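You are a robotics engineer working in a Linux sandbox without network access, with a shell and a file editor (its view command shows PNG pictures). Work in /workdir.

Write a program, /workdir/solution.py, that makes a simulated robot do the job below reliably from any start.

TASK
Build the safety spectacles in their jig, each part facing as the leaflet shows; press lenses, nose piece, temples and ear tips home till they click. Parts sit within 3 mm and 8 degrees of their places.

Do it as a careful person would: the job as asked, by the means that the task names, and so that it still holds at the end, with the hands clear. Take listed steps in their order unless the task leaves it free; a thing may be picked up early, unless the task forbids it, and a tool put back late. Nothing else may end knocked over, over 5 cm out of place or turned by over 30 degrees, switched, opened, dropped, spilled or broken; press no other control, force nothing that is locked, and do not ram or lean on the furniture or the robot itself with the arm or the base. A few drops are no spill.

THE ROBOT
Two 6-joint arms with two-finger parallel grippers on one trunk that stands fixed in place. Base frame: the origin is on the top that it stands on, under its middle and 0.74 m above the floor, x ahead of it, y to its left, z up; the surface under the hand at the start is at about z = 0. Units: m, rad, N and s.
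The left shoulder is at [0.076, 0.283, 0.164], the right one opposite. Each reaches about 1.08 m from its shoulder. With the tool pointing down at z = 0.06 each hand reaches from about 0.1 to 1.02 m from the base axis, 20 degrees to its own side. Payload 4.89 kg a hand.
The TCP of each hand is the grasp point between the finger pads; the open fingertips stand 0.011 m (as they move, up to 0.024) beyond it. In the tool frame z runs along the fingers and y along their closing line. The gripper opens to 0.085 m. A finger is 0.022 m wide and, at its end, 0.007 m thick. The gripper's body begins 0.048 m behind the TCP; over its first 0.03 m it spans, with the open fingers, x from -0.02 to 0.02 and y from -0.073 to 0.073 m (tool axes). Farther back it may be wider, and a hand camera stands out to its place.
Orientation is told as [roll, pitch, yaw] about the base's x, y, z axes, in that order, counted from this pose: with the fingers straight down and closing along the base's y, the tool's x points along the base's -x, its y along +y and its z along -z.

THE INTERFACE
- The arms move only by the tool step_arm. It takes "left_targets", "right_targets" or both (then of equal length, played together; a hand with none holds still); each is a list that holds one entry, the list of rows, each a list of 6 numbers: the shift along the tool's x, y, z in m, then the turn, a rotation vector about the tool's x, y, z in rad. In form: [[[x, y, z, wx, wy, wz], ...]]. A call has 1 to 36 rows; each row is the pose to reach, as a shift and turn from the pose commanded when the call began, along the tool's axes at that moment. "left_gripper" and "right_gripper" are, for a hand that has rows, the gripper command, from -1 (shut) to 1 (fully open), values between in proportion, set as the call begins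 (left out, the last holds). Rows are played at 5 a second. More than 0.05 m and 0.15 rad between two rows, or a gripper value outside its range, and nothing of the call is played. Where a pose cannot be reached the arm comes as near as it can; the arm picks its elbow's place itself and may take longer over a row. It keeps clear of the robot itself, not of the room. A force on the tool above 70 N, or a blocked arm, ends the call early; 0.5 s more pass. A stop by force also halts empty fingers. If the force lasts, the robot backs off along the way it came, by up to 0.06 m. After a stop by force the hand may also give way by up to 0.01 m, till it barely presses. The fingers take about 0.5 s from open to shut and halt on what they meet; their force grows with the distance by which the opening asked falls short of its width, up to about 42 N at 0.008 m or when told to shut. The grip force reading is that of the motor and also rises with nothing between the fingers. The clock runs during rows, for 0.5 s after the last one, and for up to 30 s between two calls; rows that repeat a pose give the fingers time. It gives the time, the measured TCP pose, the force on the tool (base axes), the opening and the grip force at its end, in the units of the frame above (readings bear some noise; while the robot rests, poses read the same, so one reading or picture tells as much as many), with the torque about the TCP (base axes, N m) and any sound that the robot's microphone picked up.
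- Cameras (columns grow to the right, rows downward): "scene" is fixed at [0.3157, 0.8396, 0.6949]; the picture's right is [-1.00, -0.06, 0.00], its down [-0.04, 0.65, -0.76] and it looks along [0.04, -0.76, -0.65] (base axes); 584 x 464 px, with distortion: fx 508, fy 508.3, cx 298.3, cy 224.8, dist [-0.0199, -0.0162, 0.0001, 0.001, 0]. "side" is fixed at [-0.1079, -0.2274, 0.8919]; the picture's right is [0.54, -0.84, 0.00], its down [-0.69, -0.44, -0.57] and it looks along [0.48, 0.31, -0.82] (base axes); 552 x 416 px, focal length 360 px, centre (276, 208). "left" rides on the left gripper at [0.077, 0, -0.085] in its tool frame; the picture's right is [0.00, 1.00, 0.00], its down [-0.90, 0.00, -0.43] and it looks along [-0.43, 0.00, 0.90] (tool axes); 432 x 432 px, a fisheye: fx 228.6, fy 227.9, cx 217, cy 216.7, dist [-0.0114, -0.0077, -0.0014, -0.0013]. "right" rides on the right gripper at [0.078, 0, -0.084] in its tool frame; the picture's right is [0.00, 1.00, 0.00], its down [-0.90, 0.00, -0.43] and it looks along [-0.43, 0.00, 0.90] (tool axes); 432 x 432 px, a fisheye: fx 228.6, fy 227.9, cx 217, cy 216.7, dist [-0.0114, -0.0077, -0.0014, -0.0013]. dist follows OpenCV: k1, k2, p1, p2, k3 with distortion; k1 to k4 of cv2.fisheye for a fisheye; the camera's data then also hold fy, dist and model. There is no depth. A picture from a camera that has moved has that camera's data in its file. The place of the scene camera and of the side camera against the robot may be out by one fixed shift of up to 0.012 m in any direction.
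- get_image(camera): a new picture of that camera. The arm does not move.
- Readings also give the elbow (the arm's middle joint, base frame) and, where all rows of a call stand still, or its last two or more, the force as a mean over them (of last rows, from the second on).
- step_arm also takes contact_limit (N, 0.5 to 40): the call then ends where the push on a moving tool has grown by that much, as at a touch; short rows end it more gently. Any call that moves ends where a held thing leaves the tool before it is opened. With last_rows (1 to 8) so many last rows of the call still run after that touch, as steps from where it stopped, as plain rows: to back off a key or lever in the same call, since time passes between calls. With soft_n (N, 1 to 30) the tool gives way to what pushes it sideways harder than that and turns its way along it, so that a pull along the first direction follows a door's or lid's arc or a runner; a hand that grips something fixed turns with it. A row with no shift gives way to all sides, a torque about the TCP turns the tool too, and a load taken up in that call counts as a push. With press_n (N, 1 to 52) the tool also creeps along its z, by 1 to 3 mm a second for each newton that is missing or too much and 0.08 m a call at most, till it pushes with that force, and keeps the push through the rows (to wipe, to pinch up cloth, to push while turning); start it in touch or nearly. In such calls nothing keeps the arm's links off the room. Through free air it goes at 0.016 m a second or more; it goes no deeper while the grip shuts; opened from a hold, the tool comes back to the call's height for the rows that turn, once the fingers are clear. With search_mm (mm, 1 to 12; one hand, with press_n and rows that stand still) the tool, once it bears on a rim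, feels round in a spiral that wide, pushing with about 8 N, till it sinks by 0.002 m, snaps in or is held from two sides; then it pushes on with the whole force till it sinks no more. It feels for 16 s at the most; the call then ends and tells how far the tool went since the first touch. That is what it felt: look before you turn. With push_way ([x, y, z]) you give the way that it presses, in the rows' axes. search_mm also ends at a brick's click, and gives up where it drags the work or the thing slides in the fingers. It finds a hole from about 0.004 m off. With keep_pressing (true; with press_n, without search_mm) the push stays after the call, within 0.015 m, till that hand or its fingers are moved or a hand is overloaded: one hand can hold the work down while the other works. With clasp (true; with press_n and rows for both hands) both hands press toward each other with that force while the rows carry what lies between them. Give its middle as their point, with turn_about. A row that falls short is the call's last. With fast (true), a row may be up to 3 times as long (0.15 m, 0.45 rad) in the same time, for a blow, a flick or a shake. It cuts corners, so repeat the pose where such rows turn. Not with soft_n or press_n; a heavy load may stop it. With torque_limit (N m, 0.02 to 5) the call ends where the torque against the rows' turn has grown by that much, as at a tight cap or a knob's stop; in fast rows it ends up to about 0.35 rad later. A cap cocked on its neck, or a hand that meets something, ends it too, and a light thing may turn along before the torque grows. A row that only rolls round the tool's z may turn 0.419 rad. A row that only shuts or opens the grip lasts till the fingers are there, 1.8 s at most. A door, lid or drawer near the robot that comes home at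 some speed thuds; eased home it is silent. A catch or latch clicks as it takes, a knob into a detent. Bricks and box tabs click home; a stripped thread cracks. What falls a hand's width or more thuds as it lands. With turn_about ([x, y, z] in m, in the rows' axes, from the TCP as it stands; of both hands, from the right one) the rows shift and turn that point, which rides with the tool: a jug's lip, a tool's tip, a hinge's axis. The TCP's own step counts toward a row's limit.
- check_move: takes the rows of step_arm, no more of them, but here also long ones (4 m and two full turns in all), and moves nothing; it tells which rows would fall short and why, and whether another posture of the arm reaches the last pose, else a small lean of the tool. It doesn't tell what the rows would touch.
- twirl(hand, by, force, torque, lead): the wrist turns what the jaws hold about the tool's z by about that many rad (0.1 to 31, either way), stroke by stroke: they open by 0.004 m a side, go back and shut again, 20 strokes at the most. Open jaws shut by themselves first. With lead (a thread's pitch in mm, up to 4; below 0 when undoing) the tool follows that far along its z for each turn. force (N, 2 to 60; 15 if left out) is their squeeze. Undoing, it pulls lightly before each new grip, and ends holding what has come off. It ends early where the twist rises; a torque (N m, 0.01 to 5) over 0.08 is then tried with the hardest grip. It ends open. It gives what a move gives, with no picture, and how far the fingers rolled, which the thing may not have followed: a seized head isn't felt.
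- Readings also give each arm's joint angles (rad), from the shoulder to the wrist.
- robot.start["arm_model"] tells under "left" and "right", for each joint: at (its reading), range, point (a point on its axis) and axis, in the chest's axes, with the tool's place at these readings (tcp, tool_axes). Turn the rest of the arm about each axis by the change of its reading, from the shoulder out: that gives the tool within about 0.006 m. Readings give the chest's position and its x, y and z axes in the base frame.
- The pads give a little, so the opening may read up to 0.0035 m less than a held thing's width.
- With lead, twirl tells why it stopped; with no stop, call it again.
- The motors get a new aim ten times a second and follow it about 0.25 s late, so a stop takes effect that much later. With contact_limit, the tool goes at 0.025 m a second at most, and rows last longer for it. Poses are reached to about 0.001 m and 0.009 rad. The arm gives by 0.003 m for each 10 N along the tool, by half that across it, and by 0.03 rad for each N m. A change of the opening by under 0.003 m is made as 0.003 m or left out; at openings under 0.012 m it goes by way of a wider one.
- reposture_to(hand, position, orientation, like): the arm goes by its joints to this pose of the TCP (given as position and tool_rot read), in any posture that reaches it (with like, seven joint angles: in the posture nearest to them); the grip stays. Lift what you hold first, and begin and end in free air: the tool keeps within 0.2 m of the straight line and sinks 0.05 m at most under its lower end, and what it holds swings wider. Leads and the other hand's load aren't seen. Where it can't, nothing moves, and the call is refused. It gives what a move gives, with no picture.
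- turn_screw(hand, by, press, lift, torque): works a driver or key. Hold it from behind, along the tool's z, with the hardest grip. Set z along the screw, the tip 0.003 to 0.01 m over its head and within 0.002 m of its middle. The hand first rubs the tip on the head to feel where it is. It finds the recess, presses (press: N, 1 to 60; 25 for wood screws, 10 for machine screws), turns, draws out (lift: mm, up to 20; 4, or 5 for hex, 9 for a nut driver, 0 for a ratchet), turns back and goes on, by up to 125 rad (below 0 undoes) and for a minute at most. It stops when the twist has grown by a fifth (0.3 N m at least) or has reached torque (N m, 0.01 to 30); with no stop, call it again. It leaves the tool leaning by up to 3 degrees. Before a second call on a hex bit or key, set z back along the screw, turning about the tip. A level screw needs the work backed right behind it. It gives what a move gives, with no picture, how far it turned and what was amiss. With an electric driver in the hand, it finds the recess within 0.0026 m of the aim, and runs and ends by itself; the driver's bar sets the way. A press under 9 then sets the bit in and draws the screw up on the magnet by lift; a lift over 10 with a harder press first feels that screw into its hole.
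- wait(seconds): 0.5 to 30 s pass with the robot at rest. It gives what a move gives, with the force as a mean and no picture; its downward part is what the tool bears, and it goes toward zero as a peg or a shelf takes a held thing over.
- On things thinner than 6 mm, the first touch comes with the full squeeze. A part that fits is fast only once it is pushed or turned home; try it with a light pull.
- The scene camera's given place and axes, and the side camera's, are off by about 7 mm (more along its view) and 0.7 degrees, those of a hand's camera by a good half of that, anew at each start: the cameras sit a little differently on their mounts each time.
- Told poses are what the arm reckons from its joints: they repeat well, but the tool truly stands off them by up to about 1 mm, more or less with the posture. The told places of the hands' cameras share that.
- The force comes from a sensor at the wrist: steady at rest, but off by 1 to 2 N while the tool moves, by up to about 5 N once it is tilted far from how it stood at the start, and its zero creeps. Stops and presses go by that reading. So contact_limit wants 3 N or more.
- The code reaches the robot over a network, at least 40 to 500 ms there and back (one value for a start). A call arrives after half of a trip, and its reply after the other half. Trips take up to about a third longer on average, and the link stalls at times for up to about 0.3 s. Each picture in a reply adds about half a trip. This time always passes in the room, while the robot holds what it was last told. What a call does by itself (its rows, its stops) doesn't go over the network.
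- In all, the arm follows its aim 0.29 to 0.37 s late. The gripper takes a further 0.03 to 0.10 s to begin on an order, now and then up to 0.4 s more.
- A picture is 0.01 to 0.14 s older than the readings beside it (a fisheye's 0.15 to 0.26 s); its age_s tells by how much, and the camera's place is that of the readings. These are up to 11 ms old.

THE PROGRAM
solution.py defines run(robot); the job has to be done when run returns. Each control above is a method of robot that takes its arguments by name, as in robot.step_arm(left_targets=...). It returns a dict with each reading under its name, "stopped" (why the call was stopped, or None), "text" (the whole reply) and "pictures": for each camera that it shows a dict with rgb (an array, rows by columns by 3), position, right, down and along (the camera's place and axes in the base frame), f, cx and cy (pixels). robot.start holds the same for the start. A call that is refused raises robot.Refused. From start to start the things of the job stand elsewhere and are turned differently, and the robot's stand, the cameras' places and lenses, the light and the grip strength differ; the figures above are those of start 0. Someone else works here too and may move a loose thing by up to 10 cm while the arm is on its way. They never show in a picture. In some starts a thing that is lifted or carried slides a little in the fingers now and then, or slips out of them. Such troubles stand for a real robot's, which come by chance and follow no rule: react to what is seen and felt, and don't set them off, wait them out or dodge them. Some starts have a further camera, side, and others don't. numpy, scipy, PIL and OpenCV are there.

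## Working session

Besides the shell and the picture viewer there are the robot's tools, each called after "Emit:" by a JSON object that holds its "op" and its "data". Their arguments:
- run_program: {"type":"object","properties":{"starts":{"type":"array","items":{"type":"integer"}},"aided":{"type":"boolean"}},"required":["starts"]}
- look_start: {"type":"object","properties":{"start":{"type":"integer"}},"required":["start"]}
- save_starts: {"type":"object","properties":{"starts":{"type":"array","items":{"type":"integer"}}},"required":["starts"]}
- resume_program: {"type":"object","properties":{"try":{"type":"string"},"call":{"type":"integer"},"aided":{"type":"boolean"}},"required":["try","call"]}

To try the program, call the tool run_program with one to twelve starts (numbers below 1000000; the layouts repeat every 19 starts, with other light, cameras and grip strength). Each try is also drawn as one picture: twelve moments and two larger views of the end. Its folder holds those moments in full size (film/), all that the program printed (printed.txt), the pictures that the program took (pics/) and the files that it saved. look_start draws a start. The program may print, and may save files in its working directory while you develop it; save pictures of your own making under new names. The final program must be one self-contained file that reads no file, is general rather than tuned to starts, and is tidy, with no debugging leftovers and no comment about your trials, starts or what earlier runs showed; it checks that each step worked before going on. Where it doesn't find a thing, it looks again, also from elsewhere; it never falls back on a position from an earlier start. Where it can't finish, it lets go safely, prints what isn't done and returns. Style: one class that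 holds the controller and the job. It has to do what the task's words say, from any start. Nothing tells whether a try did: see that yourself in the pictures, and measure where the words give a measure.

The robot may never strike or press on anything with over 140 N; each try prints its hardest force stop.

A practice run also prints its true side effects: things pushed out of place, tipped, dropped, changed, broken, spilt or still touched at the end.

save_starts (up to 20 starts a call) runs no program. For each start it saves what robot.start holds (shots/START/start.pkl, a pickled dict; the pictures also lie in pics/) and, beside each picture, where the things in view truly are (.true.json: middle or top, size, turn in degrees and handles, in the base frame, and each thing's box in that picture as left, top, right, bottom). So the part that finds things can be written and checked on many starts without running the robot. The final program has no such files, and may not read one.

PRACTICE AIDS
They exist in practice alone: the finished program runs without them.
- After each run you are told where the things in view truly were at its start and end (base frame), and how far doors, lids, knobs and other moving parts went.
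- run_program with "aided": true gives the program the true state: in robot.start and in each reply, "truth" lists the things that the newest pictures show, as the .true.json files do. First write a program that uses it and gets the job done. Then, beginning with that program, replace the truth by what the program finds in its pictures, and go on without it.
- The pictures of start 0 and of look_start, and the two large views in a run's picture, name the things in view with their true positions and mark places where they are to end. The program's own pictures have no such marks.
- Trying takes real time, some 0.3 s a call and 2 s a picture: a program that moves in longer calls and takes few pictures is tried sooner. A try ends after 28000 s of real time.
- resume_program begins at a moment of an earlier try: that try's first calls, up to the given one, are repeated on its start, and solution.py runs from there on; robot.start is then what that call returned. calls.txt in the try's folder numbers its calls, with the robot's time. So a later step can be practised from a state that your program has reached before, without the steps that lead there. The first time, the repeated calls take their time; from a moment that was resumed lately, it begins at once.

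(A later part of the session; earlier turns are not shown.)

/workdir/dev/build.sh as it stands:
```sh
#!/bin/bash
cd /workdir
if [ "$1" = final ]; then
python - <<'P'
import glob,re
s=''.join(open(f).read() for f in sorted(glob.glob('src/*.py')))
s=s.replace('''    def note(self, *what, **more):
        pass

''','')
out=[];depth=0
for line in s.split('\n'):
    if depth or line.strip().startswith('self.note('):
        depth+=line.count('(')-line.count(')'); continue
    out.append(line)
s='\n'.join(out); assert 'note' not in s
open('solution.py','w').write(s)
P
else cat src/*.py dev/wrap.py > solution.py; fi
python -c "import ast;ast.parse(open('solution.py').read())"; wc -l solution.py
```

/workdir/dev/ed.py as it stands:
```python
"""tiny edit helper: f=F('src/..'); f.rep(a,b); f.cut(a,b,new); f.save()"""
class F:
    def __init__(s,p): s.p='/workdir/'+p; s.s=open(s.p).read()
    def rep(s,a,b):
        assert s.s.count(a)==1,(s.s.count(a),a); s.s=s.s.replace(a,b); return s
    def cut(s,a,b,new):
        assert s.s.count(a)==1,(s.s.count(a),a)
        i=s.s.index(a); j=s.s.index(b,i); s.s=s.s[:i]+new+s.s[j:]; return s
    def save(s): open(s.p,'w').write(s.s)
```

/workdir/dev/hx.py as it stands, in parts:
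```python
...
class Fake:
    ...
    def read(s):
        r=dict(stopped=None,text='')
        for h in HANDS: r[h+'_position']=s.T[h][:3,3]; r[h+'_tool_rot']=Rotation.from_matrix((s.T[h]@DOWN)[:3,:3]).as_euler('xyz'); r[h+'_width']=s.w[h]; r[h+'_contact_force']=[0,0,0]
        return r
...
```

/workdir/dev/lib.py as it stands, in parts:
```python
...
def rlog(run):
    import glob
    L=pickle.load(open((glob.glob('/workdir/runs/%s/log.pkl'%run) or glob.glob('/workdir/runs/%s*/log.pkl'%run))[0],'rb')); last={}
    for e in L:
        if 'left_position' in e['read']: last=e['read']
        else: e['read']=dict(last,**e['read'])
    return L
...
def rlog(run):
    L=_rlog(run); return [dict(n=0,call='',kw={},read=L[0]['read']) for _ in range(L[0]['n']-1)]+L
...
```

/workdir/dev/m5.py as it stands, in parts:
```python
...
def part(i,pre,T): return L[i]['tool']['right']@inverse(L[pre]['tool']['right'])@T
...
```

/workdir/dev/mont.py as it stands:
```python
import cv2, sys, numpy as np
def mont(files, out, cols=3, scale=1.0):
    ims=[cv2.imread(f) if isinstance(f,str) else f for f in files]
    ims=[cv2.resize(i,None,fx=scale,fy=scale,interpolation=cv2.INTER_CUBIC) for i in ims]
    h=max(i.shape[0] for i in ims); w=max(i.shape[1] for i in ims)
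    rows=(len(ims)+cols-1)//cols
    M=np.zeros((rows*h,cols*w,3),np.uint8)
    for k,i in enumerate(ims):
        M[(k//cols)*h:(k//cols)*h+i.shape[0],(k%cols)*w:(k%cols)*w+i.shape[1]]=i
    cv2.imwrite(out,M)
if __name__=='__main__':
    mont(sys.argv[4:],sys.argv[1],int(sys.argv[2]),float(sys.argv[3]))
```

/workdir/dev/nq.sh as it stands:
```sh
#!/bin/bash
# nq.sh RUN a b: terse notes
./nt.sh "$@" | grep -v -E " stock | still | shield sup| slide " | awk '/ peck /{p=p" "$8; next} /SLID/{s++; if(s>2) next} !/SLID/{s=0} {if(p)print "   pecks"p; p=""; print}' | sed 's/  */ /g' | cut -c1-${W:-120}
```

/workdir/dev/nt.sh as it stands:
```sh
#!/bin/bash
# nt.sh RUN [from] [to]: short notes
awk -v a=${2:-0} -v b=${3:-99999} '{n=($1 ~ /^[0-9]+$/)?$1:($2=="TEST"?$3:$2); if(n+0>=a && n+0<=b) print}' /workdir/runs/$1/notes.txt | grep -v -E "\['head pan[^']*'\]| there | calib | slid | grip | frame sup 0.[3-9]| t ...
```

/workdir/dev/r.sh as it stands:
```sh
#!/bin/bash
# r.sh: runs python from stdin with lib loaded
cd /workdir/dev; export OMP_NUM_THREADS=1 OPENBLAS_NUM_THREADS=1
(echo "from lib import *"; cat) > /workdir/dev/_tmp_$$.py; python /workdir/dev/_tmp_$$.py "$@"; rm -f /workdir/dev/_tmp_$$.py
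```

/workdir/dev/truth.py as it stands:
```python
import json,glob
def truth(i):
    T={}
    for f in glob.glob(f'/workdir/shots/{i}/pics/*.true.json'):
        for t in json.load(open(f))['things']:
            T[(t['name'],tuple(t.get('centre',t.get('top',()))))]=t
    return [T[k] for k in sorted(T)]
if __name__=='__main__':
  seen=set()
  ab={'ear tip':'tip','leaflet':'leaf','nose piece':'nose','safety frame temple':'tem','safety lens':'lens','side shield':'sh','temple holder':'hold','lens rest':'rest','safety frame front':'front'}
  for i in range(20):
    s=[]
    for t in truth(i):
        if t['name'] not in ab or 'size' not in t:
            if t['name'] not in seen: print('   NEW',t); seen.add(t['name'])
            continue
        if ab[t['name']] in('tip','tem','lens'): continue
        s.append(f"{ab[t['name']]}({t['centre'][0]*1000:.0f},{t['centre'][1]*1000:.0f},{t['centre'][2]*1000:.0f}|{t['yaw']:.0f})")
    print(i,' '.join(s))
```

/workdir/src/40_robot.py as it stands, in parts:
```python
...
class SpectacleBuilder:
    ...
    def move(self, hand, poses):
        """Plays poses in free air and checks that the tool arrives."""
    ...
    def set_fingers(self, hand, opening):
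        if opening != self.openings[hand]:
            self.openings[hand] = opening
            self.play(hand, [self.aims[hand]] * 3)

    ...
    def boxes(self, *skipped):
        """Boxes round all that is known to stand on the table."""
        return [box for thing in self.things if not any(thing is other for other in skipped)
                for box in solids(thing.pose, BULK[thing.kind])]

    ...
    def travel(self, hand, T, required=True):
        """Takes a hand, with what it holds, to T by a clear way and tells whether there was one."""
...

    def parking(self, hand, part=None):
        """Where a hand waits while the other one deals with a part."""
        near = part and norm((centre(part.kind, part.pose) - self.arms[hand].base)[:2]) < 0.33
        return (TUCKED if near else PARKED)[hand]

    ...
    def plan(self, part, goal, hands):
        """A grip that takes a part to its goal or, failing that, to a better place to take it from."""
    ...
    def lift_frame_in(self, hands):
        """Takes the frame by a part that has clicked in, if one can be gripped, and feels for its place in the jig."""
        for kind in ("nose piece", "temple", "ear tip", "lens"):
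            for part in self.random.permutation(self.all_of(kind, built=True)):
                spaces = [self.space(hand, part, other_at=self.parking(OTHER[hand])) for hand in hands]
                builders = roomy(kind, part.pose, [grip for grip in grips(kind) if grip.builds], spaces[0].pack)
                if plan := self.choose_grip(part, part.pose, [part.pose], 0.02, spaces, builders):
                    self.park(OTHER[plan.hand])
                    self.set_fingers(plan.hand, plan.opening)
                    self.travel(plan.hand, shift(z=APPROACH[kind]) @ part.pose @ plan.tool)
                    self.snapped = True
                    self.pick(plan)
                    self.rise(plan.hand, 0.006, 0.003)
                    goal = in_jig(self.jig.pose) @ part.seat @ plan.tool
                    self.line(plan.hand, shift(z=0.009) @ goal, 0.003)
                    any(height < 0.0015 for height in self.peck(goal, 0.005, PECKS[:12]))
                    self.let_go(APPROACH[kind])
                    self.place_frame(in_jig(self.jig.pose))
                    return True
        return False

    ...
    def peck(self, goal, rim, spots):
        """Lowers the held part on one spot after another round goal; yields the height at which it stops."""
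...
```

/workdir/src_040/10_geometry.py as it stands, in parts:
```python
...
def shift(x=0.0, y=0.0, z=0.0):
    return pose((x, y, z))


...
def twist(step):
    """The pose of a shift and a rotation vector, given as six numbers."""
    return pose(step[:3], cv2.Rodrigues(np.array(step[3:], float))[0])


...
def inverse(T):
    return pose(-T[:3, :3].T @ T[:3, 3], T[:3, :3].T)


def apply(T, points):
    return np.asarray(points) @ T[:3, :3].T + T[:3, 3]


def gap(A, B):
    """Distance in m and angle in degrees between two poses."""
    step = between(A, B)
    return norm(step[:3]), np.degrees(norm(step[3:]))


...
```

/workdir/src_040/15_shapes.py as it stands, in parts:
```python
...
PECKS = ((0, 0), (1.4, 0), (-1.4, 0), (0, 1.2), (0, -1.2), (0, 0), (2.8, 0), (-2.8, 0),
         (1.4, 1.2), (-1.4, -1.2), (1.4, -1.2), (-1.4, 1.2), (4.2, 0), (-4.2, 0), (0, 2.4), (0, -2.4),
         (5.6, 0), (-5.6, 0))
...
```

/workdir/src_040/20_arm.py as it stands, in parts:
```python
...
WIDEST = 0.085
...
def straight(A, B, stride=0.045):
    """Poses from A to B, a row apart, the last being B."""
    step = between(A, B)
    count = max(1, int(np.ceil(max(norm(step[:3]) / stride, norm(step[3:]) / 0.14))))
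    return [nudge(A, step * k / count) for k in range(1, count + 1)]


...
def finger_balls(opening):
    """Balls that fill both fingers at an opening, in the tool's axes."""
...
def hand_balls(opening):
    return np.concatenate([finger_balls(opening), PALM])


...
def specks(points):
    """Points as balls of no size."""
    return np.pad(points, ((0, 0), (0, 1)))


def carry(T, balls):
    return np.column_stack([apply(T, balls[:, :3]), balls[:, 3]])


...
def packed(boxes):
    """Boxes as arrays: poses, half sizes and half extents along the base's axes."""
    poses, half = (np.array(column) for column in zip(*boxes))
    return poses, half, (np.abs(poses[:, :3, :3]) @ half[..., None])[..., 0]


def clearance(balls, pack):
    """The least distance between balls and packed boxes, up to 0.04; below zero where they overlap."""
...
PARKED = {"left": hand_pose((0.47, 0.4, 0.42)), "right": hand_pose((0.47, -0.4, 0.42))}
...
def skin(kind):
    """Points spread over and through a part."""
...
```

View /workdir/runs/042_start183/film.png

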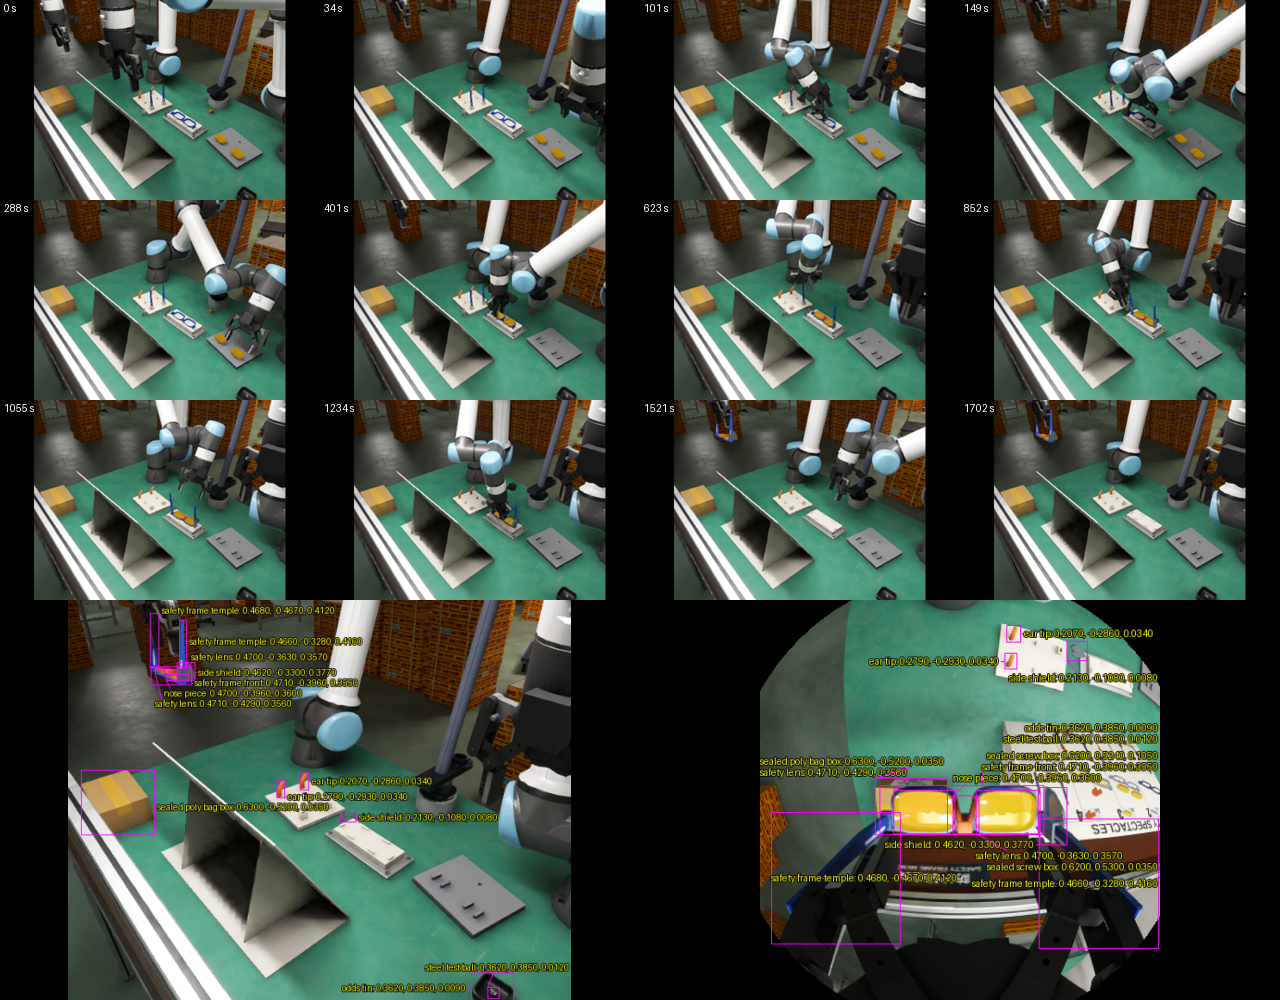

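```bash
cd /workdir/dev; grep -n "^def " lib.py | cut -c1-150; ./r.sh <<'E'
def show(run,a,b):
    L=rlog(run); print(run)
    for e in L:
        if a<=e['n']<=b:
            r=e['read']; tr=[x for x in r.get('truth') or [] if x['name'] in('safety frame front',)]
            if e['call']=='step_arm':
                h='left' if 'left_targets' in e['kw'] else 'right'
                print(e['n'],h[0],len(e['kw'][h+'_targets'][0]),np.round(np.array(r[h+'_position'])*1000).astype(int).tolist(),np.round(np.degrees(r[h+'_tool_rot'])).astype(int).tolist(),np.round(r[h+'_contact_force'],1).tolist(),'w%.0f'%(r[h+'_width']*1000),[(np.round(np.array(x['centre'])*1000).astype(int).tolist(),x['yaw'],x['tilt']) for x in tr],(r['stopped'] or '')[:20])
            elif e['call']=='get_image': print(e['n'],'img',e['where'][-3:])
show('042_start164',474,499); show('042_start183',374,388)
E
```

```text
6:def mkview(pic):
10:def draw(view,shape,T,sc=4,pad=15,col=(0,255,255)):
16:def shapefit(views,likes,build,x0,sig,reaches=(8,5,3,2,2,2)):
39:def oldview(l):
44:def alltruth(L):
49:def overlay(v,extra=None):
51:def P3(T): return np.round(T[:3,3]*1000,1).tolist(),round(heading(T),1),round(tilt(T),1)
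52:def rlog(run):
60:def builder(e):
70:def logview(e,b=None):
76:def toolof(read,h): return pose(read[h+'_position'],Rotation.from_euler('xyz',read[h+'_tool_rot']).as_matrix())@DOWN
77:def builder_light(e):
83:def truepose(t):
88:def rlog(run):
042_start164
474 r 20 [256, 59, 138] [16, -1, 54] [0.1, -0.3, -0.4] w85 [([250, 0, 30], -90.0, 0)] 
475 r 11 [260, 44, 138] [0, -33, 120] [0.9, -1.1, 0.0] w85 [([250, 0, 30], -90.0, 0)] 
476 img ['examine', 'look_round', 'look']
478 r 20 [404, -260, 420] [10, -1, 35] [0.4, -0.3, 0.3] w85 [] 
479 r 8 [470, -400, 420] [0, 0, 0] [0.5, 0.3, -0.7] w85 [] 
481 l 20 [292, -15, 146] [8, -25, 68] [-0.1, 0.7, 1.7] w85 [([250, 0, 30], -90.0, 0)] 
482 l 8 [265, -80, 78] [0, -33, 60] [0.2, 0.9, 1.9] w85 [([250, 0, 30], -90.0, 0)] 
483 img ['examine', 'look_round', 'look']
485 l 6 [260, -79, 78] [0, -33, 90] [0.4, 0.3, 1.2] w85 [([250, 0, 30], -90.0, 0)] 
486 img ['examine', 'look_round', 'look']
488 l 20 [236, -76, 110] [0, -33, -30] [-0.7, 0.1, 0.8] w85 [([250, 0, 30], -90.0, 0)] 
489 l 2 [236, -76, 110] [0, -33, -30] [-0.9, 0.1, 1.2] w85 [([250, 0, 30], -90.0, 0)] 
490 img ['examine', 'look_round', 'look']
491 l 3 [236, -76, 109] [0, -33, -30] [-0.7, 0.9, 1.5] w30 [([250, -1, 38], -90.0, 8)] 
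497 l 20 [272, -113, 83] [0, 31, -89] [0.5, 0.0, 1.2] w30 [([250, 0, 30], -90.0, 0)] 
498 l 1 [272, -113, 83] [0, 30, -89] [0.3, -0.2, 1.4] w30 [([250, 0, 30], -90.0, 0)] 
499 img ['do_step', 'last_look', 'look']
042_start183
375 r 16 [254, -83, 81] [0, -33, 120] [0.2, 0.1, -0.3] w85 [([250, 0, 30], -90.0, 0)] 
376 img ['examine', 'look_round', 'look']
377 r 3 [255, -82, 82] [0, -33, 120] [1.8, 1.5, 1.2] w30 [([250, 0, 31], -91.0, 2)] 
383 r 20 [265, -105, 86] [27, 14, -13] [-0.7, 0.5, -0.7] w30 [([248, -1, 32], -86.0, 7)] 
384 r 12 [271, -116, 86] [0, 30, -89] [-0.4, 0.4, -0.4] w30 [([248, -1, 32], -86.0, 7)] 
385 img ['do_step', 'last_look', 'look']
386 r 12 [270, -116, 42] [0, 30, -89] [-0.1, 0.4, 0.1] w30 [([248, -1, 32], -86.0, 7)] 
387 r 4 [271, -116, 40] [0, 30, -89] [-0.4, 0.6, -0.2] w30 [([248, -1, 32], -86.0, 7)] 
388 r 3 [271, -116, 40] [0, 30, -89] [-0.4, 0.3, 0.0] w16 [([248, -1, 32], -86.0, 7)] 
```

```bash
cd /workdir/dev; grep -n "set_fingers" ../src/40_robot.py; grep -E " frame sup" ../runs/042_start183/notes.txt | sed -n 5,14p | cut -c1-100; cd ../runs; python - <<'E'
import glob,re,numpy as np,collections
S=collections.defaultdict(list)
for f in sorted(glob.glob('0[34]*_start*/notes.txt')):
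    if int(f[:3]) not in (32,35,41,42): continue
    kind=None;L=open(f).read().split('\n')
    for l,nx in zip(L,L[1:]):
        m=re.match(r'\s*\d+ plan (lens|nose piece|temple|side shield|ear tip)',l)
        if m: kind=m[1]
        m=re.match(r'\s*(\d+) frame sup ([\d.]+) n (\d+)',l)
        if m and ' held ' in nx: S[kind].append((float(m[2]),int(m[3]),f[:-10],m[1]))
for k,v in S.items():
    v.sort(); print(k,len(v),'median',v[len(v)//2][:2],v[:7])
E
```

```text
90:    def set_fingers(self, hand, opening):
237:        self.set_fingers(hand, WIDEST)
277:                    self.set_fingers(hand, WIDEST)
537:        self.set_fingers(plan.hand, plan.opening)
574:        self.set_fingers(hand, 0.0)
578:            self.set_fingers(hand, plan.opening)
629:            self.set_fingers(hand, 0.0)
664:                    self.set_fingers(plan.hand, plan.opening)
681:        self.set_fingers(plan.hand, plan.release)
791:        self.set_fingers(hand, 0.0)
  280 frame sup 0.74 n 702 moved [-0.7, 0.2, 0.8, -5.5, -1.0, -19.3]  
  307 frame sup 0.64 n 276 moved [-0.1, 0.3, -0.5, 4.4, -1.2, 6.2]  
  320 frame sup 0.77 n 898 moved [-0.0, -0.1, 0.5, 0.5, 0.4, 2.3]  
  348 frame sup 0.55 n 298 moved [0.8, 0.2, -0.8, 2.9, 0.7, 2.3]  
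  428 frame sup 0.37 n 262 moved [-0.6, 0.3, 0.1, -4.5, 5.2, 10.0]  
  490 frame sup 0.75 n 1631 moved [-4.0, -2.0, 3.1, -6.2, 112.7, 84.4]  
  535 frame sup 0.72 n 1462 moved [0.1, 1.1, 4.1, 32.5, -1.4, 18.8]  
  580 frame sup 0.05 n 1349 moved [5.6, -0.0, 1.0, 0.5, -102.2, 0.2]  
  654 frame sup 0.08 n 102 moved [1.3, 5.1, 2.3, 31.7, 1.7, -4.5]  
  725 frame sup 0.09 n 77 moved [-5.1, -6.0, -0.1, -30.2, 101.8, 8.1]  
lens 96 median (0.87, 312) [(0.79, 218, '035_start150', '130'), (0.79, 507, '035_start151', '90'), (0.82, 220, '042_start188', '136'), (0.82, 298, '032_start120', '135'), (0.82, 306, '035_start142', '129'), (0.82, 306, '041_start170', '131'), (0.83, 272, '032_start124', '92')]
nose piece 49 median (0.71, 290) [(0.62, 293, '041_start157', '180'), (0.64, 291, '035_start150', '176'), (0.65, 269, '035_start151', '180'), (0.66, 237, '042_start163', '172'), (0.66, 275, '042_start171', '171'), (0.66, 306, '041_start168', '182'), (0.68, 280, '035_start142', '273')]
temple 101 median (0.61, 275) [(0.28, 175, '032_start126', '230'), (0.29, 183, '035_start135', '226'), (0.31, 185, '032_start132', '229'), (0.43, 173, '042_start188', '231'), (0.45, 177, '041_start167', '327'), (0.46, 172, '032_start120', '224'), (0.46, 172, '035_start151', '224')]
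side shield 96 median (0.69, 279) [(0.37, 262, '042_start183', '428'), (0.52, 252, '032_start126', '401'), (0.52, 257, '042_start171', '348'), (0.52, 261, '032_start132', '357'), (0.53, 276, '032_start132', '312'), (0.54, 258, '035_start147', '353'), (0.55, 298, '042_start183', '348')]
ear tip 92 median (0.65, 297) [(0.48, 252, '035_start135', '450'), (0.5, 272, '032_start132', '402'), (0.51, 274, '035_start135', '413'), (0.52, 256, '032_start132', '438'), (0.52, 258, '032_start122', '468'), (0.53, 251, '032_start126', '490'), (0.53, 253, '032_start120', '733')]
```

```bash
cd /workdir/dev; ./r.sh <<'E'
L=rlog('042_start183')
for e in L:
    if 491<=e['n']<=575 and e['call']=='step_arm':
        r=e['read']; tr=[x for x in r.get('truth') or [] if x['name'] in('safety frame front',)]
        h='left' if 'left_targets' in e['kw'] else 'right'
        tp=sorted([x['centre'] for x in r.get('truth') or [] if x['name']=='safety frame temple'],key=lambda c:c[1])
        if e['n']<530 or e['n']%3==0: print(e['n'],h[0],np.round(np.array(r[h+'_position'])*1000,1).tolist(),np.round(np.degrees(r[h+'_tool_rot'])).astype(int).tolist(),np.round(r[h+'_contact_force'],0).tolist(),'w%.0f'%(r[h+'_width']*1000),[(np.round(np.array(x['centre'])*1000).astype(int).tolist(),x['yaw'],x['tilt']) for x in tr],[round(c[2]*1000) for c in tp],(r['stopped'] or '')[:8])
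E
grep -E "peck|seated|grip" ../runs/042_start183/notes.txt | awk '$1>490' | cut -c1-60 | tr '\n' ';' | sed 's/  */ /g' | cut -c1-900
```

```text
491 r [250.3, -1.0, 120.5] [0, -15, -60] [-0.0, -0.0, 1.0] w26 [([247, -1, 32], -85.0, 7)] [89, 89] 
493 r [267.3, 0.2, 96.2] [0, 22, 5] [-0.0, 0.0, 1.0] w26 [([247, -1, 32], -85.0, 7)] [89, 89] 
494 r [267.4, 0.5, 63.2] [0, 21, 5] [0.0, 0.0, 1.0] w26 [([247, -1, 32], -85.0, 7)] [89, 89] 
495 r [267.5, 0.5, 61.2] [0, 21, 5] [0.0, 0.0, 1.0] w26 [([247, -1, 32], -85.0, 7)] [89, 89] 
496 r [267.5, 0.6, 61.3] [0, 21, 5] [0.0, 0.0, 1.0] w14 [([247, -1, 32], -85.0, 7)] [89, 89] 
497 r [267.3, 0.2, 67.3] [0, 21, 5] [0.0, 1.0, -1.0] w14 [([247, -1, 38], -85.0, 7)] [95, 95] 
498 r [267.0, 0.9, 69.6] [0, 15, 0] [-0.0, 0.0, -1.0] w14 [([250, 1, 38], -90.0, 0)] [96, 97] 
499 r [267.7, 0.1, 69.3] [0, 15, 0] [-0.0, 0.0, -1.0] w14 [([251, 1, 38], -90.0, 0)] [96, 96] 
500 r [267.5, -0.1, 63.9] [0, 15, 0] [0.0, 0.0, 1.0] w14 [([250, 1, 32], -90.0, 2)] [88, 93] stopped 
501 r [268.9, -0.0, 69.8] [0, 15, 0] [-0.0, 0.0, -1.0] w13 [([252, 1, 38], -90.0, 4)] [92, 100] 
502 r [268.6, 0.0, 66.0] [0, 15, 0] [-0.0, 0.0, 1.0] w13 [([252, 1, 34], -89.0, 4)] [91, 94] stopped 
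503 r [266.3, 0.5, 70.3] [0, 15, 0] [0.0, 0.0, -1.0] w13 [([250, 1, 38], -89.0, 4)] [95, 98] 
504 r [266.2, 0.7, 65.3] [0, 15, 0] [0.0, 0.0, 1.0] w13 [([250, 1, 33], -89.0, 4)] [90, 94] stopped 
505 r [267.0, 1.3, 69.8] [0, 15, 0] [-0.0, -0.0, -1.0] w13 [([251, 2, 37], -89.0, 4)] [95, 97] 
506 r [267.1, 1.3, 65.9] [0, 14, 0] [-0.0, -0.0, 1.0] w12 [([251, 2, 33], -89.0, 5)] [91, 94] stopped 
507 r [268.4, -0.7, 70.2] [0, 15, 0] [-0.0, 0.0, -0.0] w12 [([252, 0, 38], -89.0, 4)] [95, 98] 
508 r [267.8, -0.6, 65.0] [0, 15, 0] [-1.0, 0.0, 1.0] w12 [([252, 0, 32], -90.0, 5)] [91, 92] stopped 
509 r [267.3, 0.1, 70.2] [0, 15, 0] [0.0, 0.0, -1.0] w12 [([251, 1, 37], -90.0, 5)] [96, 97] 
510 r [267.4, 0.2, 65.9] [0, 15, 0] [-0.0, -0.0, 2.0] w12 [([251, 1, 33], -90.0, 5)] [91, 94] stopped 
511 r [270.1, 0.5, 70.1] [0, 15, 0] [-0.0, 0.0, -1.0] w12 [([254, 1, 37], -90.0, 5)] [96, 97] 
512 r [270.0, 0.2, 66.4] [0, 15, 0] [-0.0, 0.0, 1.0] w12 [([254, 1, 33], -90.0, 5)] [91, 94] stopped 
513 r [265.0, 0.1, 69.5] [0, 15, 0] [1.0, 0.0, -0.0] w12 [([249, 0, 37], -89.0, 5)] [96, 96] 
514 r [265.1, 0.4, 68.0] [0, 15, 0] [-0.0, -0.0, 1.0] w12 [([249, 1, 35], -89.0, 5)] [94, 95] stopped 
515 r [268.3, 1.2, 71.7] [-1, 14, 0] [-0.0, 0.0, -1.0] w12 [([252, 2, 39], -90.0, 5)] [98, 98] 
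516 r [268.6, 1.2, 66.2] [0, 15, 0] [-0.0, -0.0, 2.0] w12 [([252, 2, 33], -90.0, 5)] [91, 94] stopped 
517 r [266.8, -0.9, 71.9] [0, 15, 0] [-0.0, 0.0, -1.0] w12 [([251, 0, 39], -90.0, 5)] [98, 99] 
518 r [266.5, -1.0, 64.6] [0, 15, 0] [-0.0, 0.0, 1.0] w12 [([250, 0, 32], -90.0, 5)] [90, 91] stopped 
519 r [268.0, -1.0, 71.7] [1, 14, 0] [0.0, 0.0, -1.0] w12 [([252, 0, 39], -90.0, 6)] [96, 99] 
520 r [268.3, -0.4, 65.5] [0, 14, 0] [-0.0, 0.0, 1.0] w12 [([252, 0, 32], -90.0, 6)] [91, 92] stopped 
521 r [266.0, 0.7, 72.1] [0, 15, 0] [-0.0, 0.0, -1.0] w12 [([250, 1, 39], -89.0, 6)] [98, 99] 
522 r [265.9, 0.7, 65.9] [1, 15, 1] [0.0, -0.0, 1.0] w12 [([250, 2, 33], -89.0, 6)] [90, 94] stopped 
523 r [266.1, 1.0, 65.9] [0, 15, 0] [0.0, -0.0, 0.0] w19 [([250, 2, 33], -89.0, 2)] [89, 93] 
524 r [266.8, 1.5, 100.8] [0, 15, 0] [0.0, -0.0, 0.0] w19 [([250, 2, 33], -89.0, 2)] [89, 93] 
525 r [266.8, 1.5, 100.7] [0, 15, 0] [-0.0, -0.0, -0.0] w85 [([250, 2, 33], -89.0, 2)] [89, 93] 
527 r [265.6, -27.0, 115.2] [0, 4, -60] [0.0, -0.0, 1.0] w85 [([250, 2, 33], -89.0, 2)] [89, 93] 
534 r [248.8, 2.8, 120.9] [0, -14, 120] [-0.0, 0.0, 0.0] w85 [([250, 2, 33], -89.0, 2)] [89, 93] 
540 r [267.1, 0.3, 65.0] [2, 15, 1] [-0.0, 0.0, 0.0] w26 [([250, 2, 33], -89.0, 2)] [89, 93] 
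543 r [267.0, 0.7, 70.2] [0, 15, 0] [0.0, 0.0, -1.0] w12 [([250, 1, 38], -90.0, 0)] [96, 96] 
546 r [268.0, 0.5, 69.7] [0, 15, 0] [-0.0, -0.0, -0.0] w12 [([251, 1, 37], -90.0, 0)] [96, 96] 
549 r [266.4, -0.1, 65.6] [0, 15, 0] [0.0, 0.0, -1.0] w12 [([249, 0, 33], -90.0, 1)] [91, 91] stopped 
552 r [266.4, -1.1, 70.6] [0, 15, 0] [-0.0, 0.0, -1.0] w12 [([249, 0, 38], -90.0, 1)] [95, 97] 
555 r [266.6, -0.0, 65.4] [1, 15, 0] [-0.0, -0.0, 2.0] w12 [([250, 1, 33], -90.0, 2)] [89, 93] stopped 
558 r [264.2, 0.3, 71.1] [0, 15, 0] [0.0, 0.0, -1.0] w12 [([248, 1, 38], -90.0, 1)] [96, 97] 
561 r [268.5, 1.5, 67.0] [0, 15, 0] [0.0, 0.0, 2.0] w12 [([251, 2, 34], -90.0, 1)] [92, 93] stopped 
564 r [267.9, -0.8, 71.8] [0, 15, 0] [-0.0, 0.0, -1.0] w12 [([251, 0, 39], -90.0, 1)] [96, 98] 
567 r [265.6, 1.3, 67.5] [0, 15, 0] [0.0, 0.0, 2.0] w12 [([248, 2, 35], -90.0, 1)] [92, 94] stopped 
570 r [265.6, 1.5, 101.6] [0, 15, 0] [0.0, 0.0, -1.0] w78 [([251, 5, 39], -89.0, 3)] [94, 99] 
 496 grip width 14.1 height -0.1 ; 500 peck u 0.0 v 0.0 height 3.3 ; 502 peck u 1.4 v 0.0 height 5.4 ; 504 peck u -1.4 v 0.0 height 4.7 ; 506 peck u 0.0 v 1.2 height 5.3 ; 508 peck u 0.0 v -1.2 height 4.4 ; 510 peck u 0.0 v 0.0 height 5.3 ; 512 peck u 2.8 v 0.0 height 5.8 ; 514 peck u -2.8 v 0.0 height 7.4 ; 516 peck u 1.4 v 1.2 height 5.6 ; 518 peck u -1.4 v -1.2 height 4.0 ; 520 peck u 1.4 v -1.2 height 4.9 ; 522 peck u -1.4 v 1.2 height 5.3 ; 535 seated high 6.5 ; 541 grip width 12.4 height 0.3 ; 545 peck u 0.0 v 0.0 height 1.6 ; 547 peck u 1.4 v 0.0 height 5.3 ; 549 peck u -1.4 v 0.0 height 4.6 ; 551 peck u 0.0 v 1.2 height 5.0 ; 553 peck u 0.0 v -1.2 height 1.9 ; 555 peck u 0.0 v 0.0 height 4.4 ; 557 peck u 2.8 v 0.0 height 6.1 ; 559 peck u -2.8 v 0.0 height 6.6 ; 561 peck u 1.4 v 1.2 height 6.0 ; 563 peck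 u -1.4 v -1.2 height 4.0 ; 565 peck u 1.4 v -1.2 height 2.2 ; 567 peck u -1.4
```

```bash
cd /workdir/dev; W=130 ./nq.sh 035_start145 225 400 | grep -v "MOVED.*\(lens\|nose\|temple\)" | head -24; cat resume.py
```

```text
 233 held sup 0.79 n 92 moved [0.3, -1.8, 0.1, -4.0, -2.2, 0.2] err [0.3, -2.1, 0.6] y0 t0 
 pecks 2.0
 236 press push 10.8 sunk -1.1 snap
 264 plan temple right lean 0/0 w 3.9 open 18 cost -1.4 score 0.94 err [-0.2, -1.7, -0.2] y0 t0 
 275 held sup 0.73 n 88 moved [-0.0, -1.9, 0.0, -4.4, 0.1, -0.1] err [5.5, -2.4, 17.7] y0 t-5 
 pecks 18.7
 287 watch sup 0.91 n 165 moved [-0.4, -0.0, -17.4, -0.6, -98.0, -1.0] err [-0.4, -1.9, -0.3] y0 t0 
 293 held sup 0.76 n 104 moved [-0.0, 0.2, -0.2, -0.5, -1.5, -0.5] err [-0.7, -2.3, -0.5] y-1 t0 
 pecks 1.2
 296 press push 10.8 sunk -1.4 snap
 321 plan side shield right lean 0/0 w 2.3 open 16 cost 0.5 score 0.77 err [-0.5, -1.6, 0.0] y0 t0 
 334 held sup 0.71 n 21 moved [0.0, -0.5, 0.0, -0.3, -0.0, -0.3] err [0.7, -0.6, -0.5] y0 t0 
 pecks 119.5 119.3 119.2 119.3 119.3 119.5 119.2
 358 watch sup 0.65 n 62 moved [-5.4, -0.3, -2.6, 0.3, 137.4, -0.7] err [2.0, -1.0, -0.0] y0 t0 
 364 held sup 0.72 n 20 moved [-0.1, -0.0, -0.0, -0.0, 0.0, -0.3] err [1.3, -0.8, -0.4] y0 t0 
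 pecks 115.7 115.7 115.8 116.0 115.6 115.8 102.0
 MOVED 382 side shield by 36 to [244, 66, 53]
"""resume.py RUN CALL [extra.py]: solution.py that goes on from that call of a logged try (hands empty)"""
from lib import *
import base64,zlib,os
L=rlog(sys.argv[1]); n=int(sys.argv[2])
e=[x for x in L if 'pic' in x and x['n']>n]; e=e[0] if e else [x for x in L if 'pic' in x][-1]
if os.environ.get('ALL'):
    fr=e['things'][0]['pose']; t=e['things'][e['held']['index']]; done=[x for x in e['things'] if x['kind']=='ear tip' and x['seat'] is not None][0]; t['seat']=shift(x=-2*done['seat'][0,3])@done['seat']; t['pose']=fr@t['seat']
st=dict(things=e['things'],mounts=e['mounts'],clutter=e['clutter'],arm=ARM)
os.system('/workdir/dev/build.sh')
s=open('/workdir/solution.py').read()
s=s.replace('seated = 0, False, False,','seated = 0, True, %s,'%(os.environ.get('STALE','True')))
s+='''
import base64,zlib
_ST=pickle.loads(zlib.decompress(base64.b64decode(%r)))
_init=SpectacleBuilder.__init__
def _resumed(self,robot):
    robot.start=dict(robot.r.wait(seconds=0.5),arm_model=_ST['arm']); robot.n=%d+1; _init(self,robot)
    self.things=[SimpleNamespace(**t) for t in _ST['things']]; self.mounts=_ST['mounts']; self.clutter=_ST['clutter']
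    self.frame,self.jig=self.all_of('frame')[0],self.all_of('jig')[0]
    self.openings={h:min(robot.start[h+'_width'],WIDEST) for h in HANDS}
SpectacleBuilder.__init__=_resumed
'''%(base64.b64encode(zlib.compress(pickle.dumps(st))).decode(),n)
if len(sys.argv)>3: s+=open(sys.argv[3]).read()
open('/workdir/solution.py','w').write(s)
print([(t['kind'],t['seat'] is not None) for t in e['things'] if t['kind'] in HOLDS])
```

```bash
cd /workdir/dev; cat > /tmp/e.py <<'E'
from ed import F
f=F('src/40_robot.py')
f.rep('''    def parking(self, hand, part=None):
''','''    def ready_fingers(self, hand, opening):
        """Sets empty fingers to an opening, once the hand is where they have room to move."""
        if opening == self.openings[hand]:
            return
        start, pack = self.aims[hand], self.space(hand).pack
        swept = np.concatenate([finger_balls(one) for one in np.linspace(self.openings[hand], opening, 9)])
        for T in [shift(z=height) @ start for height in (0, 0.03, 0.06, 0.1, 0.15)] + [PARKED[hand]]:
            if clearance(carry(T, swept), pack) > 0.008 and (
                    gap(T, start)[0] < 0.001 or self.travel(hand, T, required=False)):
                return self.set_fingers(hand, opening)
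        raise RuntimeError(f"the {hand} fingers have no room to move")

    def parking(self, hand, part=None):
''')
f.rep('''        self.set_fingers(hand, WIDEST)
        space, balls, screens =''','''        self.ready_fingers(hand, WIDEST)
        space, balls, screens =''')
f.rep('''                    self.set_fingers(hand, WIDEST)
''','''                    self.ready_fingers(hand, WIDEST)
''')
f.rep('''        self.set_fingers(plan.hand, plan.opening)
        space = self.space(plan.hand, plan.part)''','''        self.ready_fingers(plan.hand, plan.opening)
        space = self.space(plan.hand, plan.part)''')
f.rep('''            self.set_fingers(hand, 0.0)
            way = stroke''','''            self.ready_fingers(hand, 0.0)
            way = stroke''')
f.rep('''                    self.set_fingers(plan.hand, plan.opening)
''','''                    self.ready_fingers(plan.hand, plan.opening)
''')
f.rep('''        self.set_fingers(hand, 0.0)
        for lean, swivel''','''        self.ready_fingers(hand, 0.0)
        for lean, swivel''')
f.rep('''                    any(height < 0.0015 for height in self.peck(goal, 0.005, PECKS[:12]))
''','''                    heights = list(itertools.takewhile(lambda height: height > 0.0017,
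                                                       self.peck(goal, 0.005, PECKS[:5])))
                    if len(heights) == 5:
                        next(self.peck(goal, 0.005, [PECKS[np.argmin(heights)]]))
''')
f.save()
E
PYTHONPATH=$PYTHONPATH:. python /tmp/e.py; ./build.sh; export OMP_NUM_THREADS=1; grep -n "def \|clear\|hit" hx.py | head -40; (python hx.py 12 6 4 > /tmp/h1.txt 2>&1 &) ; python hx.py 0 10 d3 r3 2>&1 | tail; sleep 25; cat /tmp/h1.txt
```

```text
2136 solution.py
8:    def __init__(s):
11:    def read(s):
15:    def step_arm(s,**k):
20:    def check_move(s,**k): s.calls+=1; return dict(text='')
21:def layout(i):
35:def randomise(out,seed,kinds=('side shield','nose piece'),lying=0.15):
42:            if clearance(np.pad(apply(P,skin(k)),((0,0),(0,1))),pk)>.004 and min(norm((p-a.base)[:2]) for a in ARMS.values())>.14: keep.append((k,P)); break
46:    def note(s,tag,a=None,part=None,**m):
52:    def look(s,hand): s.pics+=1; return SimpleNamespace(camera=s.aims[hand]@pose(CAMERA),hand=hand)
53:    def get_bearings(s):
58:    def take_stock(s,v): pass
59:    def search(s,kind,views,low,high,step,skipped=None):
62:    def refine(s,*a): pass
63:    def shove(s,part):
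65:    def fit_frame(s,v,st=None):
68:    def fit_held(s,*a,**k): return SimpleNamespace(pose=s.held.part.pose,support=1.,count=100)
69:    def press(s,*a,**k): s.snapped=True; return True
70:    def feel(s,hand,T,stride,force=4): s.play(hand,straight(s.aims[hand],T,stride)); return False
71:    def peck(s,goal,rim,spots):
74:    def set_down(s,T):
76:def fit(shape,colour,T,*a,**k): return SimpleNamespace(pose=T,support=1.,count=100)
78:def go(lay,name):
0 OK  9 rows 2134 calls 355 pics 74 cpu 35 lens:l0/0 lens:l0/0 nose:l15/0 temp:l0/0 temp:l0/0 side:l0/0^ side:r0/0^ ear :l0/0 ear :r0/0
10 OK  9 rows 2276 calls 382 pics 78 cpu 42 lens:l0/0 lens:l0/0 nose:l15/0 temp:l0/0 temp:r0/0 side:l30/59(VIA) side:l0/0^ side:r0/0^ ear :r0/0 ear :r0/0
d3 OK  9 rows 2119 calls 355 pics 74 cpu 36 lens:l0/0 lens:l0/0 nose:l15/0 temp:r0/0 temp:r0/0 side:l0/0^ side:l15/15^ ear :l44/45 ear :r44/45
r3 OK  9 rows 2095 calls 353 pics 74 cpu 34 lens:l0/0 lens:l0/0 nose:l15/0 temp:r0/0 temp:r0/0 side:l0/0^ side:r0/0^ ear :r0/0 ear :r0/0
12 OK  9 rows 2264 calls 384 pics 78 cpu 42 lens:l0/0 lens:l0/0 nose:l0/15 temp:r0/0 temp:r0/0 side:r0/0^ side:r30/30(VIA) side:l0/0^ ear :l0/0 ear :r0/0
6 OK  9 rows 2432 calls 410 pics 85 cpu 52 lens:l0/0 lens:l0/0 nose:l15/0 temp:r0/0 temp:r0/0 side:l0/0^ side:r0/0(VIA) side:r30/59(VIA) side:r0/0^ ear :r0/0 ear :r0/0
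```

```bash
cd /workdir/dev; cat /tmp/h1.txt | tail -1; sed -n 1,20p hx.py; sed -n 44,110p hx.py
```

```text
6 OK  9 rows 2432 calls 410 pics 85 cpu 52 lens:l0/0 lens:l0/0 nose:l15/0 temp:r0/0 temp:r0/0 side:l0/0^ side:r0/0(VIA) side:r30/59(VIA) side:r0/0^ ear :r0/0 ear :r0/0
"""kinematic harness: hx.py layouts... (rN = random variant)"""
from lib import *
from truth import truth
import os
VERB=os.environ.get('V')
class Fake:
    Refused=KeyError
    def __init__(s):
        s.T={'left':hand_pose((.6,.35,.35)),'right':hand_pose((.55,-.14,.35))}; s.w={h:.085 for h in HANDS}; s.rows=0; s.calls=0
        s.start=dict(s.read(),arm_model=ARM); s.start['chest position']=[0,0,.164]
    def read(s):
        r=dict(stopped=None,text='')
        for h in HANDS: r[h+'_position']=s.T[h][:3,3]; r[h+'_tool_rot']=Rotation.from_matrix((s.T[h]@DOWN)[:3,:3]).as_euler('xyz'); r[h+'_width']=s.w[h]; r[h+'_contact_force']=[0,0,0]
        return r
    def step_arm(s,**k):
        h='left' if 'left_targets' in k else 'right'; rows=k[h+'_targets'][0]; s.T[h]=s.T[h]@twist(np.array(rows[-1])); s.rows+=len(rows); s.calls+=1
        s.w[h]=(k[h+'_gripper']+1)/2*WIDEST
        if s.w[h]<1e-6: s.w[h]=s.b.curw
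        return s.read()
    def check_move(s,**k): s.calls+=1; return dict(text='')
class B(SpectacleBuilder):
    curw=0.01
    def note(s,tag,a=None,part=None,**m):
        if tag=='plan': s.curw=a.width; s.out.append('%s%s%s%d/%d%s'%(part.kind[:4],':',a.hand[0],180-tilt(part.pose@a.tool),180-tilt(a.end@a.tool),'' if a.building else '(VIA)')+('^' if getattr(a,'short',0) else ''))
        if tag=='shove' and VERB: print('   shove',m)
        if tag=='trouble': s.out.append('####'+str(a)); s.bad+=1
        if VERB and tag in('plan','trouble'): print('   ',s.out[-1],part and P3(part.pose),'%.1f'%(time.time()-s.t0))
        if s.bad>1: raise StopIteration
    def look(s,hand): s.pics+=1; return SimpleNamespace(camera=s.aims[hand]@pose(CAMERA),hand=hand)
    def get_bearings(s):
        s.overview()
        for k,T in s.lay: s.add(k,T)
        s.frame,s.jig=s.things[:2]; s.clutter=[]; s.clutter=s.backdrop() if hasattr(s,'backdrop') else []
        for h in HANDS[::-1]: s.park(OTHER[h]); s.look_round(h,s.frame,4,distance=.125)
    def take_stock(s,v): pass
    def search(s,kind,views,low,high,step,skipped=None):
        if len(views)<2: s.out.append('views%d'%len(views))
        return [(1.,skipped.pose)] if len(views)>1 else []
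    def refine(s,*a): pass
    def shove(s,part):
        r=SpectacleBuilder.shove(s,part); s.out.append("SHOVE%d"%r); return r
    def fit_frame(s,v,st=None):
        if len(v)<(3 if st else 1): s.out.append('fviews%d'%len(v))
        return s.frame.pose
    def fit_held(s,*a,**k): return SimpleNamespace(pose=s.held.part.pose,support=1.,count=100)
    def press(s,*a,**k): s.snapped=True; return True
    def feel(s,hand,T,stride,force=4): s.play(hand,straight(s.aims[hand],T,stride)); return False
    def peck(s,goal,rim,spots):
        h=CATCH[s.held.part.kind] if s.held.part.kind!='side shield' else .1
        s.play(s.held.hand,straight(s.aims[s.held.hand],shift(z=h)@goal)); yield h
    def set_down(s,T):
        p=s.held; SpectacleBuilder.set_down(s,T); p.part.pose=T
def fit(shape,colour,T,*a,**k): return SimpleNamespace(pose=T,support=1.,count=100)
import lib; lib.fit=fit; lib.by_stripe=lambda v,T,b:T
def go(lay,name):
    r=Fake(); b=B(r); r.b=b; b.lay=lay; b.out=[]; b.bad=0; b.pics=0; b.t0=time.time()
    import io,contextlib
    try:
        with contextlib.redirect_stdout(sys.stdout if VERB else io.StringIO()): b.build()
    except StopIteration: pass
    n=len(b.all_of(*HOLDS,built=True))
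    print(name,'OK ' if n==9 and not b.bad else 'BAD',n,'rows',r.rows,'calls',r.calls,'pics',b.pics,'cpu %.0f'%(time.time()-b.t0),' '.join(b.out),flush=True); return b
if __name__=='__main__':
    for a in sys.argv[1:]:
        if a[0]=='r': go(randomise(layout(int(a[1:])%19),int(a[1:])),a)
        elif a[0]=='d': n=int(a[1:]); go(randomise(layout(n%19),n,('lens','nose piece','temple','ear tip')[n%4:][:1],1.),a)
        else: go(layout(int(a)),a)
```

```bash
cd /workdir/dev; cat > /tmp/e.py <<'E'
from ed import F
f=F('dev/hx.py')
f.rep("rows=k[h+'_targets'][0]; s.T[h]=","rows=k[h+'_targets'][0]; s.monitor(h,rows,(k[h+'_gripper']+1)/2*WIDEST); s.T[h]=")
f.rep("    def check_move(s","""    def monitor(s,h,rows,w):
        import traceback
        b=s.b; st=[f.name for f in traceback.extract_stack()]; st=st[st.index('build')+1:-2]; st=[n for n in st if n not in('play','move','line','do_step')]
        near=any(n in st for n in('pick','let_go','lift','shove','press_on_top')) and 'travel' not in st and 'ready_fingers' not in st
        skip=[b.held.part] if b.held else [b.part] if near and getattr(b,'part',None) else []
        bx=b.boxes(*skip)
        if not bx: return
        pk=packed(bx); w0=s.w[h] if b.openings[h]!=0 or w0_closed(s,h,st) else s.w[h]
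        if w<1e-6: w=b.curw if b.held or 'pick' in st else 0.
        if getattr(s,'last',{}).get(h) is not None: w0=s.last[h]
        s.last=dict(getattr(s,'last',{}),**{h:w})
        way=[s.T[h]]+[s.T[h]@twist(np.array(r)) for r in rows]; fine=[T for a,c in zip(way,way[1:]) for T in straight(a,c,.006)]
        m=min(clearance(carry(T,hand_balls(w)),pk) for T in fine)
        if abs(w-w0)>1e-4: m=min([m]+[clearance(carry(way[0],hand_balls(x)),pk) for x in np.linspace(w0,w,12)])
        key='>'.join(st[-3:])
        if m<0.002: b.near[key]=min(b.near.get(key,1),m)
        if b.held and not any(n in st for n in('find_mouth','push_in','lift','set_down','peck')):
            pts=specks(apply(inverse(b.held.tool),skin(b.held.part.kind)[::5])); m=min(clearance(carry(T,pts),pk) for T in fine)
            if m<0.002: b.near['PART '+key]=min(b.near.get('PART '+key,1),m)
    def check_move(s""")
f.rep("; w0=s.w[h] if b.openings[h]!=0 or w0_closed(s,h,st) else s.w[h]","; w0=s.w[h]")
f.rep("if tag=='plan': s.curw=a.width;","if tag=='plan': s.part=part; s.curw=a.width;")
f.rep("b.bad=0;","b.bad=0; b.near={};")
f.rep("' '.join(b.out),flush=True)","' '.join(o for o in b.out if 'VIA' in o or ':' not in o or '#' in o),'| NEAR',{k:round(v*1000,1) for k,v in b.near.items()},flush=True)")
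f.save()
E
PYTHONPATH=$PYTHONPATH:. python /tmp/e.py; export OMP_NUM_THREADS=1; (python hx.py 12 6 5 8 r4 r6 d5 > /tmp/h1.txt 2>&1 &) ; python hx.py 0 10 1 7 d6 r12 r7 2>&1 | tail; sleep 45; cat /tmp/h1.txt
```

```text
0 OK  9 rows 2134 calls 355 pics 74 cpu 45  | NEAR {'insert>find_mouth>peck': np.float64(1.0), 'finish>let_go>set_fingers': np.float64(1.0), 'finish>press_on_top>feel': np.float64(-0.6)}
10 OK  9 rows 2276 calls 382 pics 78 cpu 38 side:l30/59(VIA) | NEAR {'insert>find_mouth>peck': np.float64(1.0), 'finish>let_go>set_fingers': np.float64(1.0), 'finish>press_on_top>feel': np.float64(-0.6), 'pick>feel': np.float64(1.3), 'pick>set_fingers': np.float64(1.3)}
1 OK  9 rows 2219 calls 362 pics 74 cpu 34  | NEAR {'insert>find_mouth>peck': np.float64(1.0), 'finish>let_go>set_fingers': np.float64(1.0), 'finish>press_on_top>feel': np.float64(-0.6)}
7 OK  9 rows 2273 calls 361 pics 74 cpu 38  | NEAR {'insert>find_mouth>peck': np.float64(1.0), 'finish>let_go>set_fingers': np.float64(1.0), 'finish>press_on_top>feel': np.float64(-0.6)}
d6 OK  9 rows 2723 calls 460 pics 93 cpu 179 side:r0/0(VIA) side:r0/0(VIA) side:l0/0(VIA) side:l30/59(VIA) | NEAR {'insert>find_mouth>peck': np.float64(0.1), 'finish>let_go>set_fingers': np.float64(0.1), 'finish>press_on_top>feel': np.float64(-0.6), 'pick>feel': np.float64(-2.1), 'pick>set_fingers': np.float64(-2.1), 'pick>descend>feel': np.float64(1.4), 'lift>rise': np.float64(1.9)}
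r12 OK  9 rows 2240 calls 363 pics 74 cpu 35  | NEAR {'insert>find_mouth>peck': np.float64(1.0), 'finish>let_go>set_fingers': np.float64(1.0), 'finish>press_on_top>feel': np.float64(-0.6)}
r7 OK  9 rows 2259 calls 360 pics 74 cpu 21  | NEAR {'insert>find_mouth>peck': np.float64(1.0), 'finish>let_go>set_fingers': np.float64(1.0), 'finish>press_on_top>feel': np.float64(-0.6)}
12 OK  9 rows 2264 calls 384 pics 78 cpu 56 side:r30/30(VIA) | NEAR {'insert>find_mouth>peck': np.float64(1.0), 'finish>let_go>set_fingers': np.float64(1.0), 'finish>press_on_top>feel': np.float64(-0.6)}
6 OK  9 rows 2432 calls 410 pics 85 cpu 46 side:r0/0(VIA) side:r30/59(VIA) | NEAR {'insert>find_mouth>peck': np.float64(1.0), 'finish>let_go>set_fingers': np.float64(1.0), 'finish>press_on_top>feel': np.float64(-0.6), 'pick>descend>feel': np.float64(1.4), 'pick>feel': np.float64(-0.4), 'pick>set_fingers': np.float64(-0.4), 'lift>rise': np.float64(1.9)}
5 OK  9 rows 2705 calls 428 pics 82 cpu 60 side:l0/0(VIA) side:r30/59(VIA) | NEAR {'insert>find_mouth>peck': np.float64(1.0), 'finish>let_go>set_fingers': np.float64(1.0), 'finish>press_on_top>feel': np.float64(-0.6), 'pick>descend>feel': np.float64(1.8), 'pick>feel': np.float64(-0.6), 'pick>set_fingers': np.float64(-0.6), 'lift>rise': np.float64(1.8)}
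8 OK  9 rows 2135 calls 356 pics 74 cpu 36  | NEAR {'insert>find_mouth>peck': np.float64(1.0), 'finish>let_go>set_fingers': np.float64(1.0), 'finish>press_on_top>feel': np.float64(-0.6)}
r4 OK  9 rows 2320 calls 369 pics 74 cpu 39  | NEAR {'insert>find_mouth>peck': np.float64(1.0), 'finish>let_go>set_fingers': np.float64(1.0), 'finish>press_on_top>feel': np.float64(-0.6)}
r6 OK  9 rows 2164 calls 354 pics 74 cpu 33  | NEAR {'insert>find_mouth>peck': np.float64(1.0), 'finish>let_go>set_fingers': np.float64(1.0), 'finish>press_on_top>feel': np.float64(-0.6)}
d5 OK  9 rows 2642 calls 429 pics 85 cpu 68 side:r0/0(VIA) side:r30/59(VIA) | NEAR {'insert>find_mouth>peck': np.float64(1.0), 'finish>let_go>set_fingers': np.float64(1.0), 'finish>press_on_top>feel': np.float64(-0.6), 'pick>descend>feel': np.float64(1.8), 'pick>feel': np.float64(1.8), 'pick>set_fingers': np.float64(1.8), 'lift>rise': np.float64(1.8)}
```

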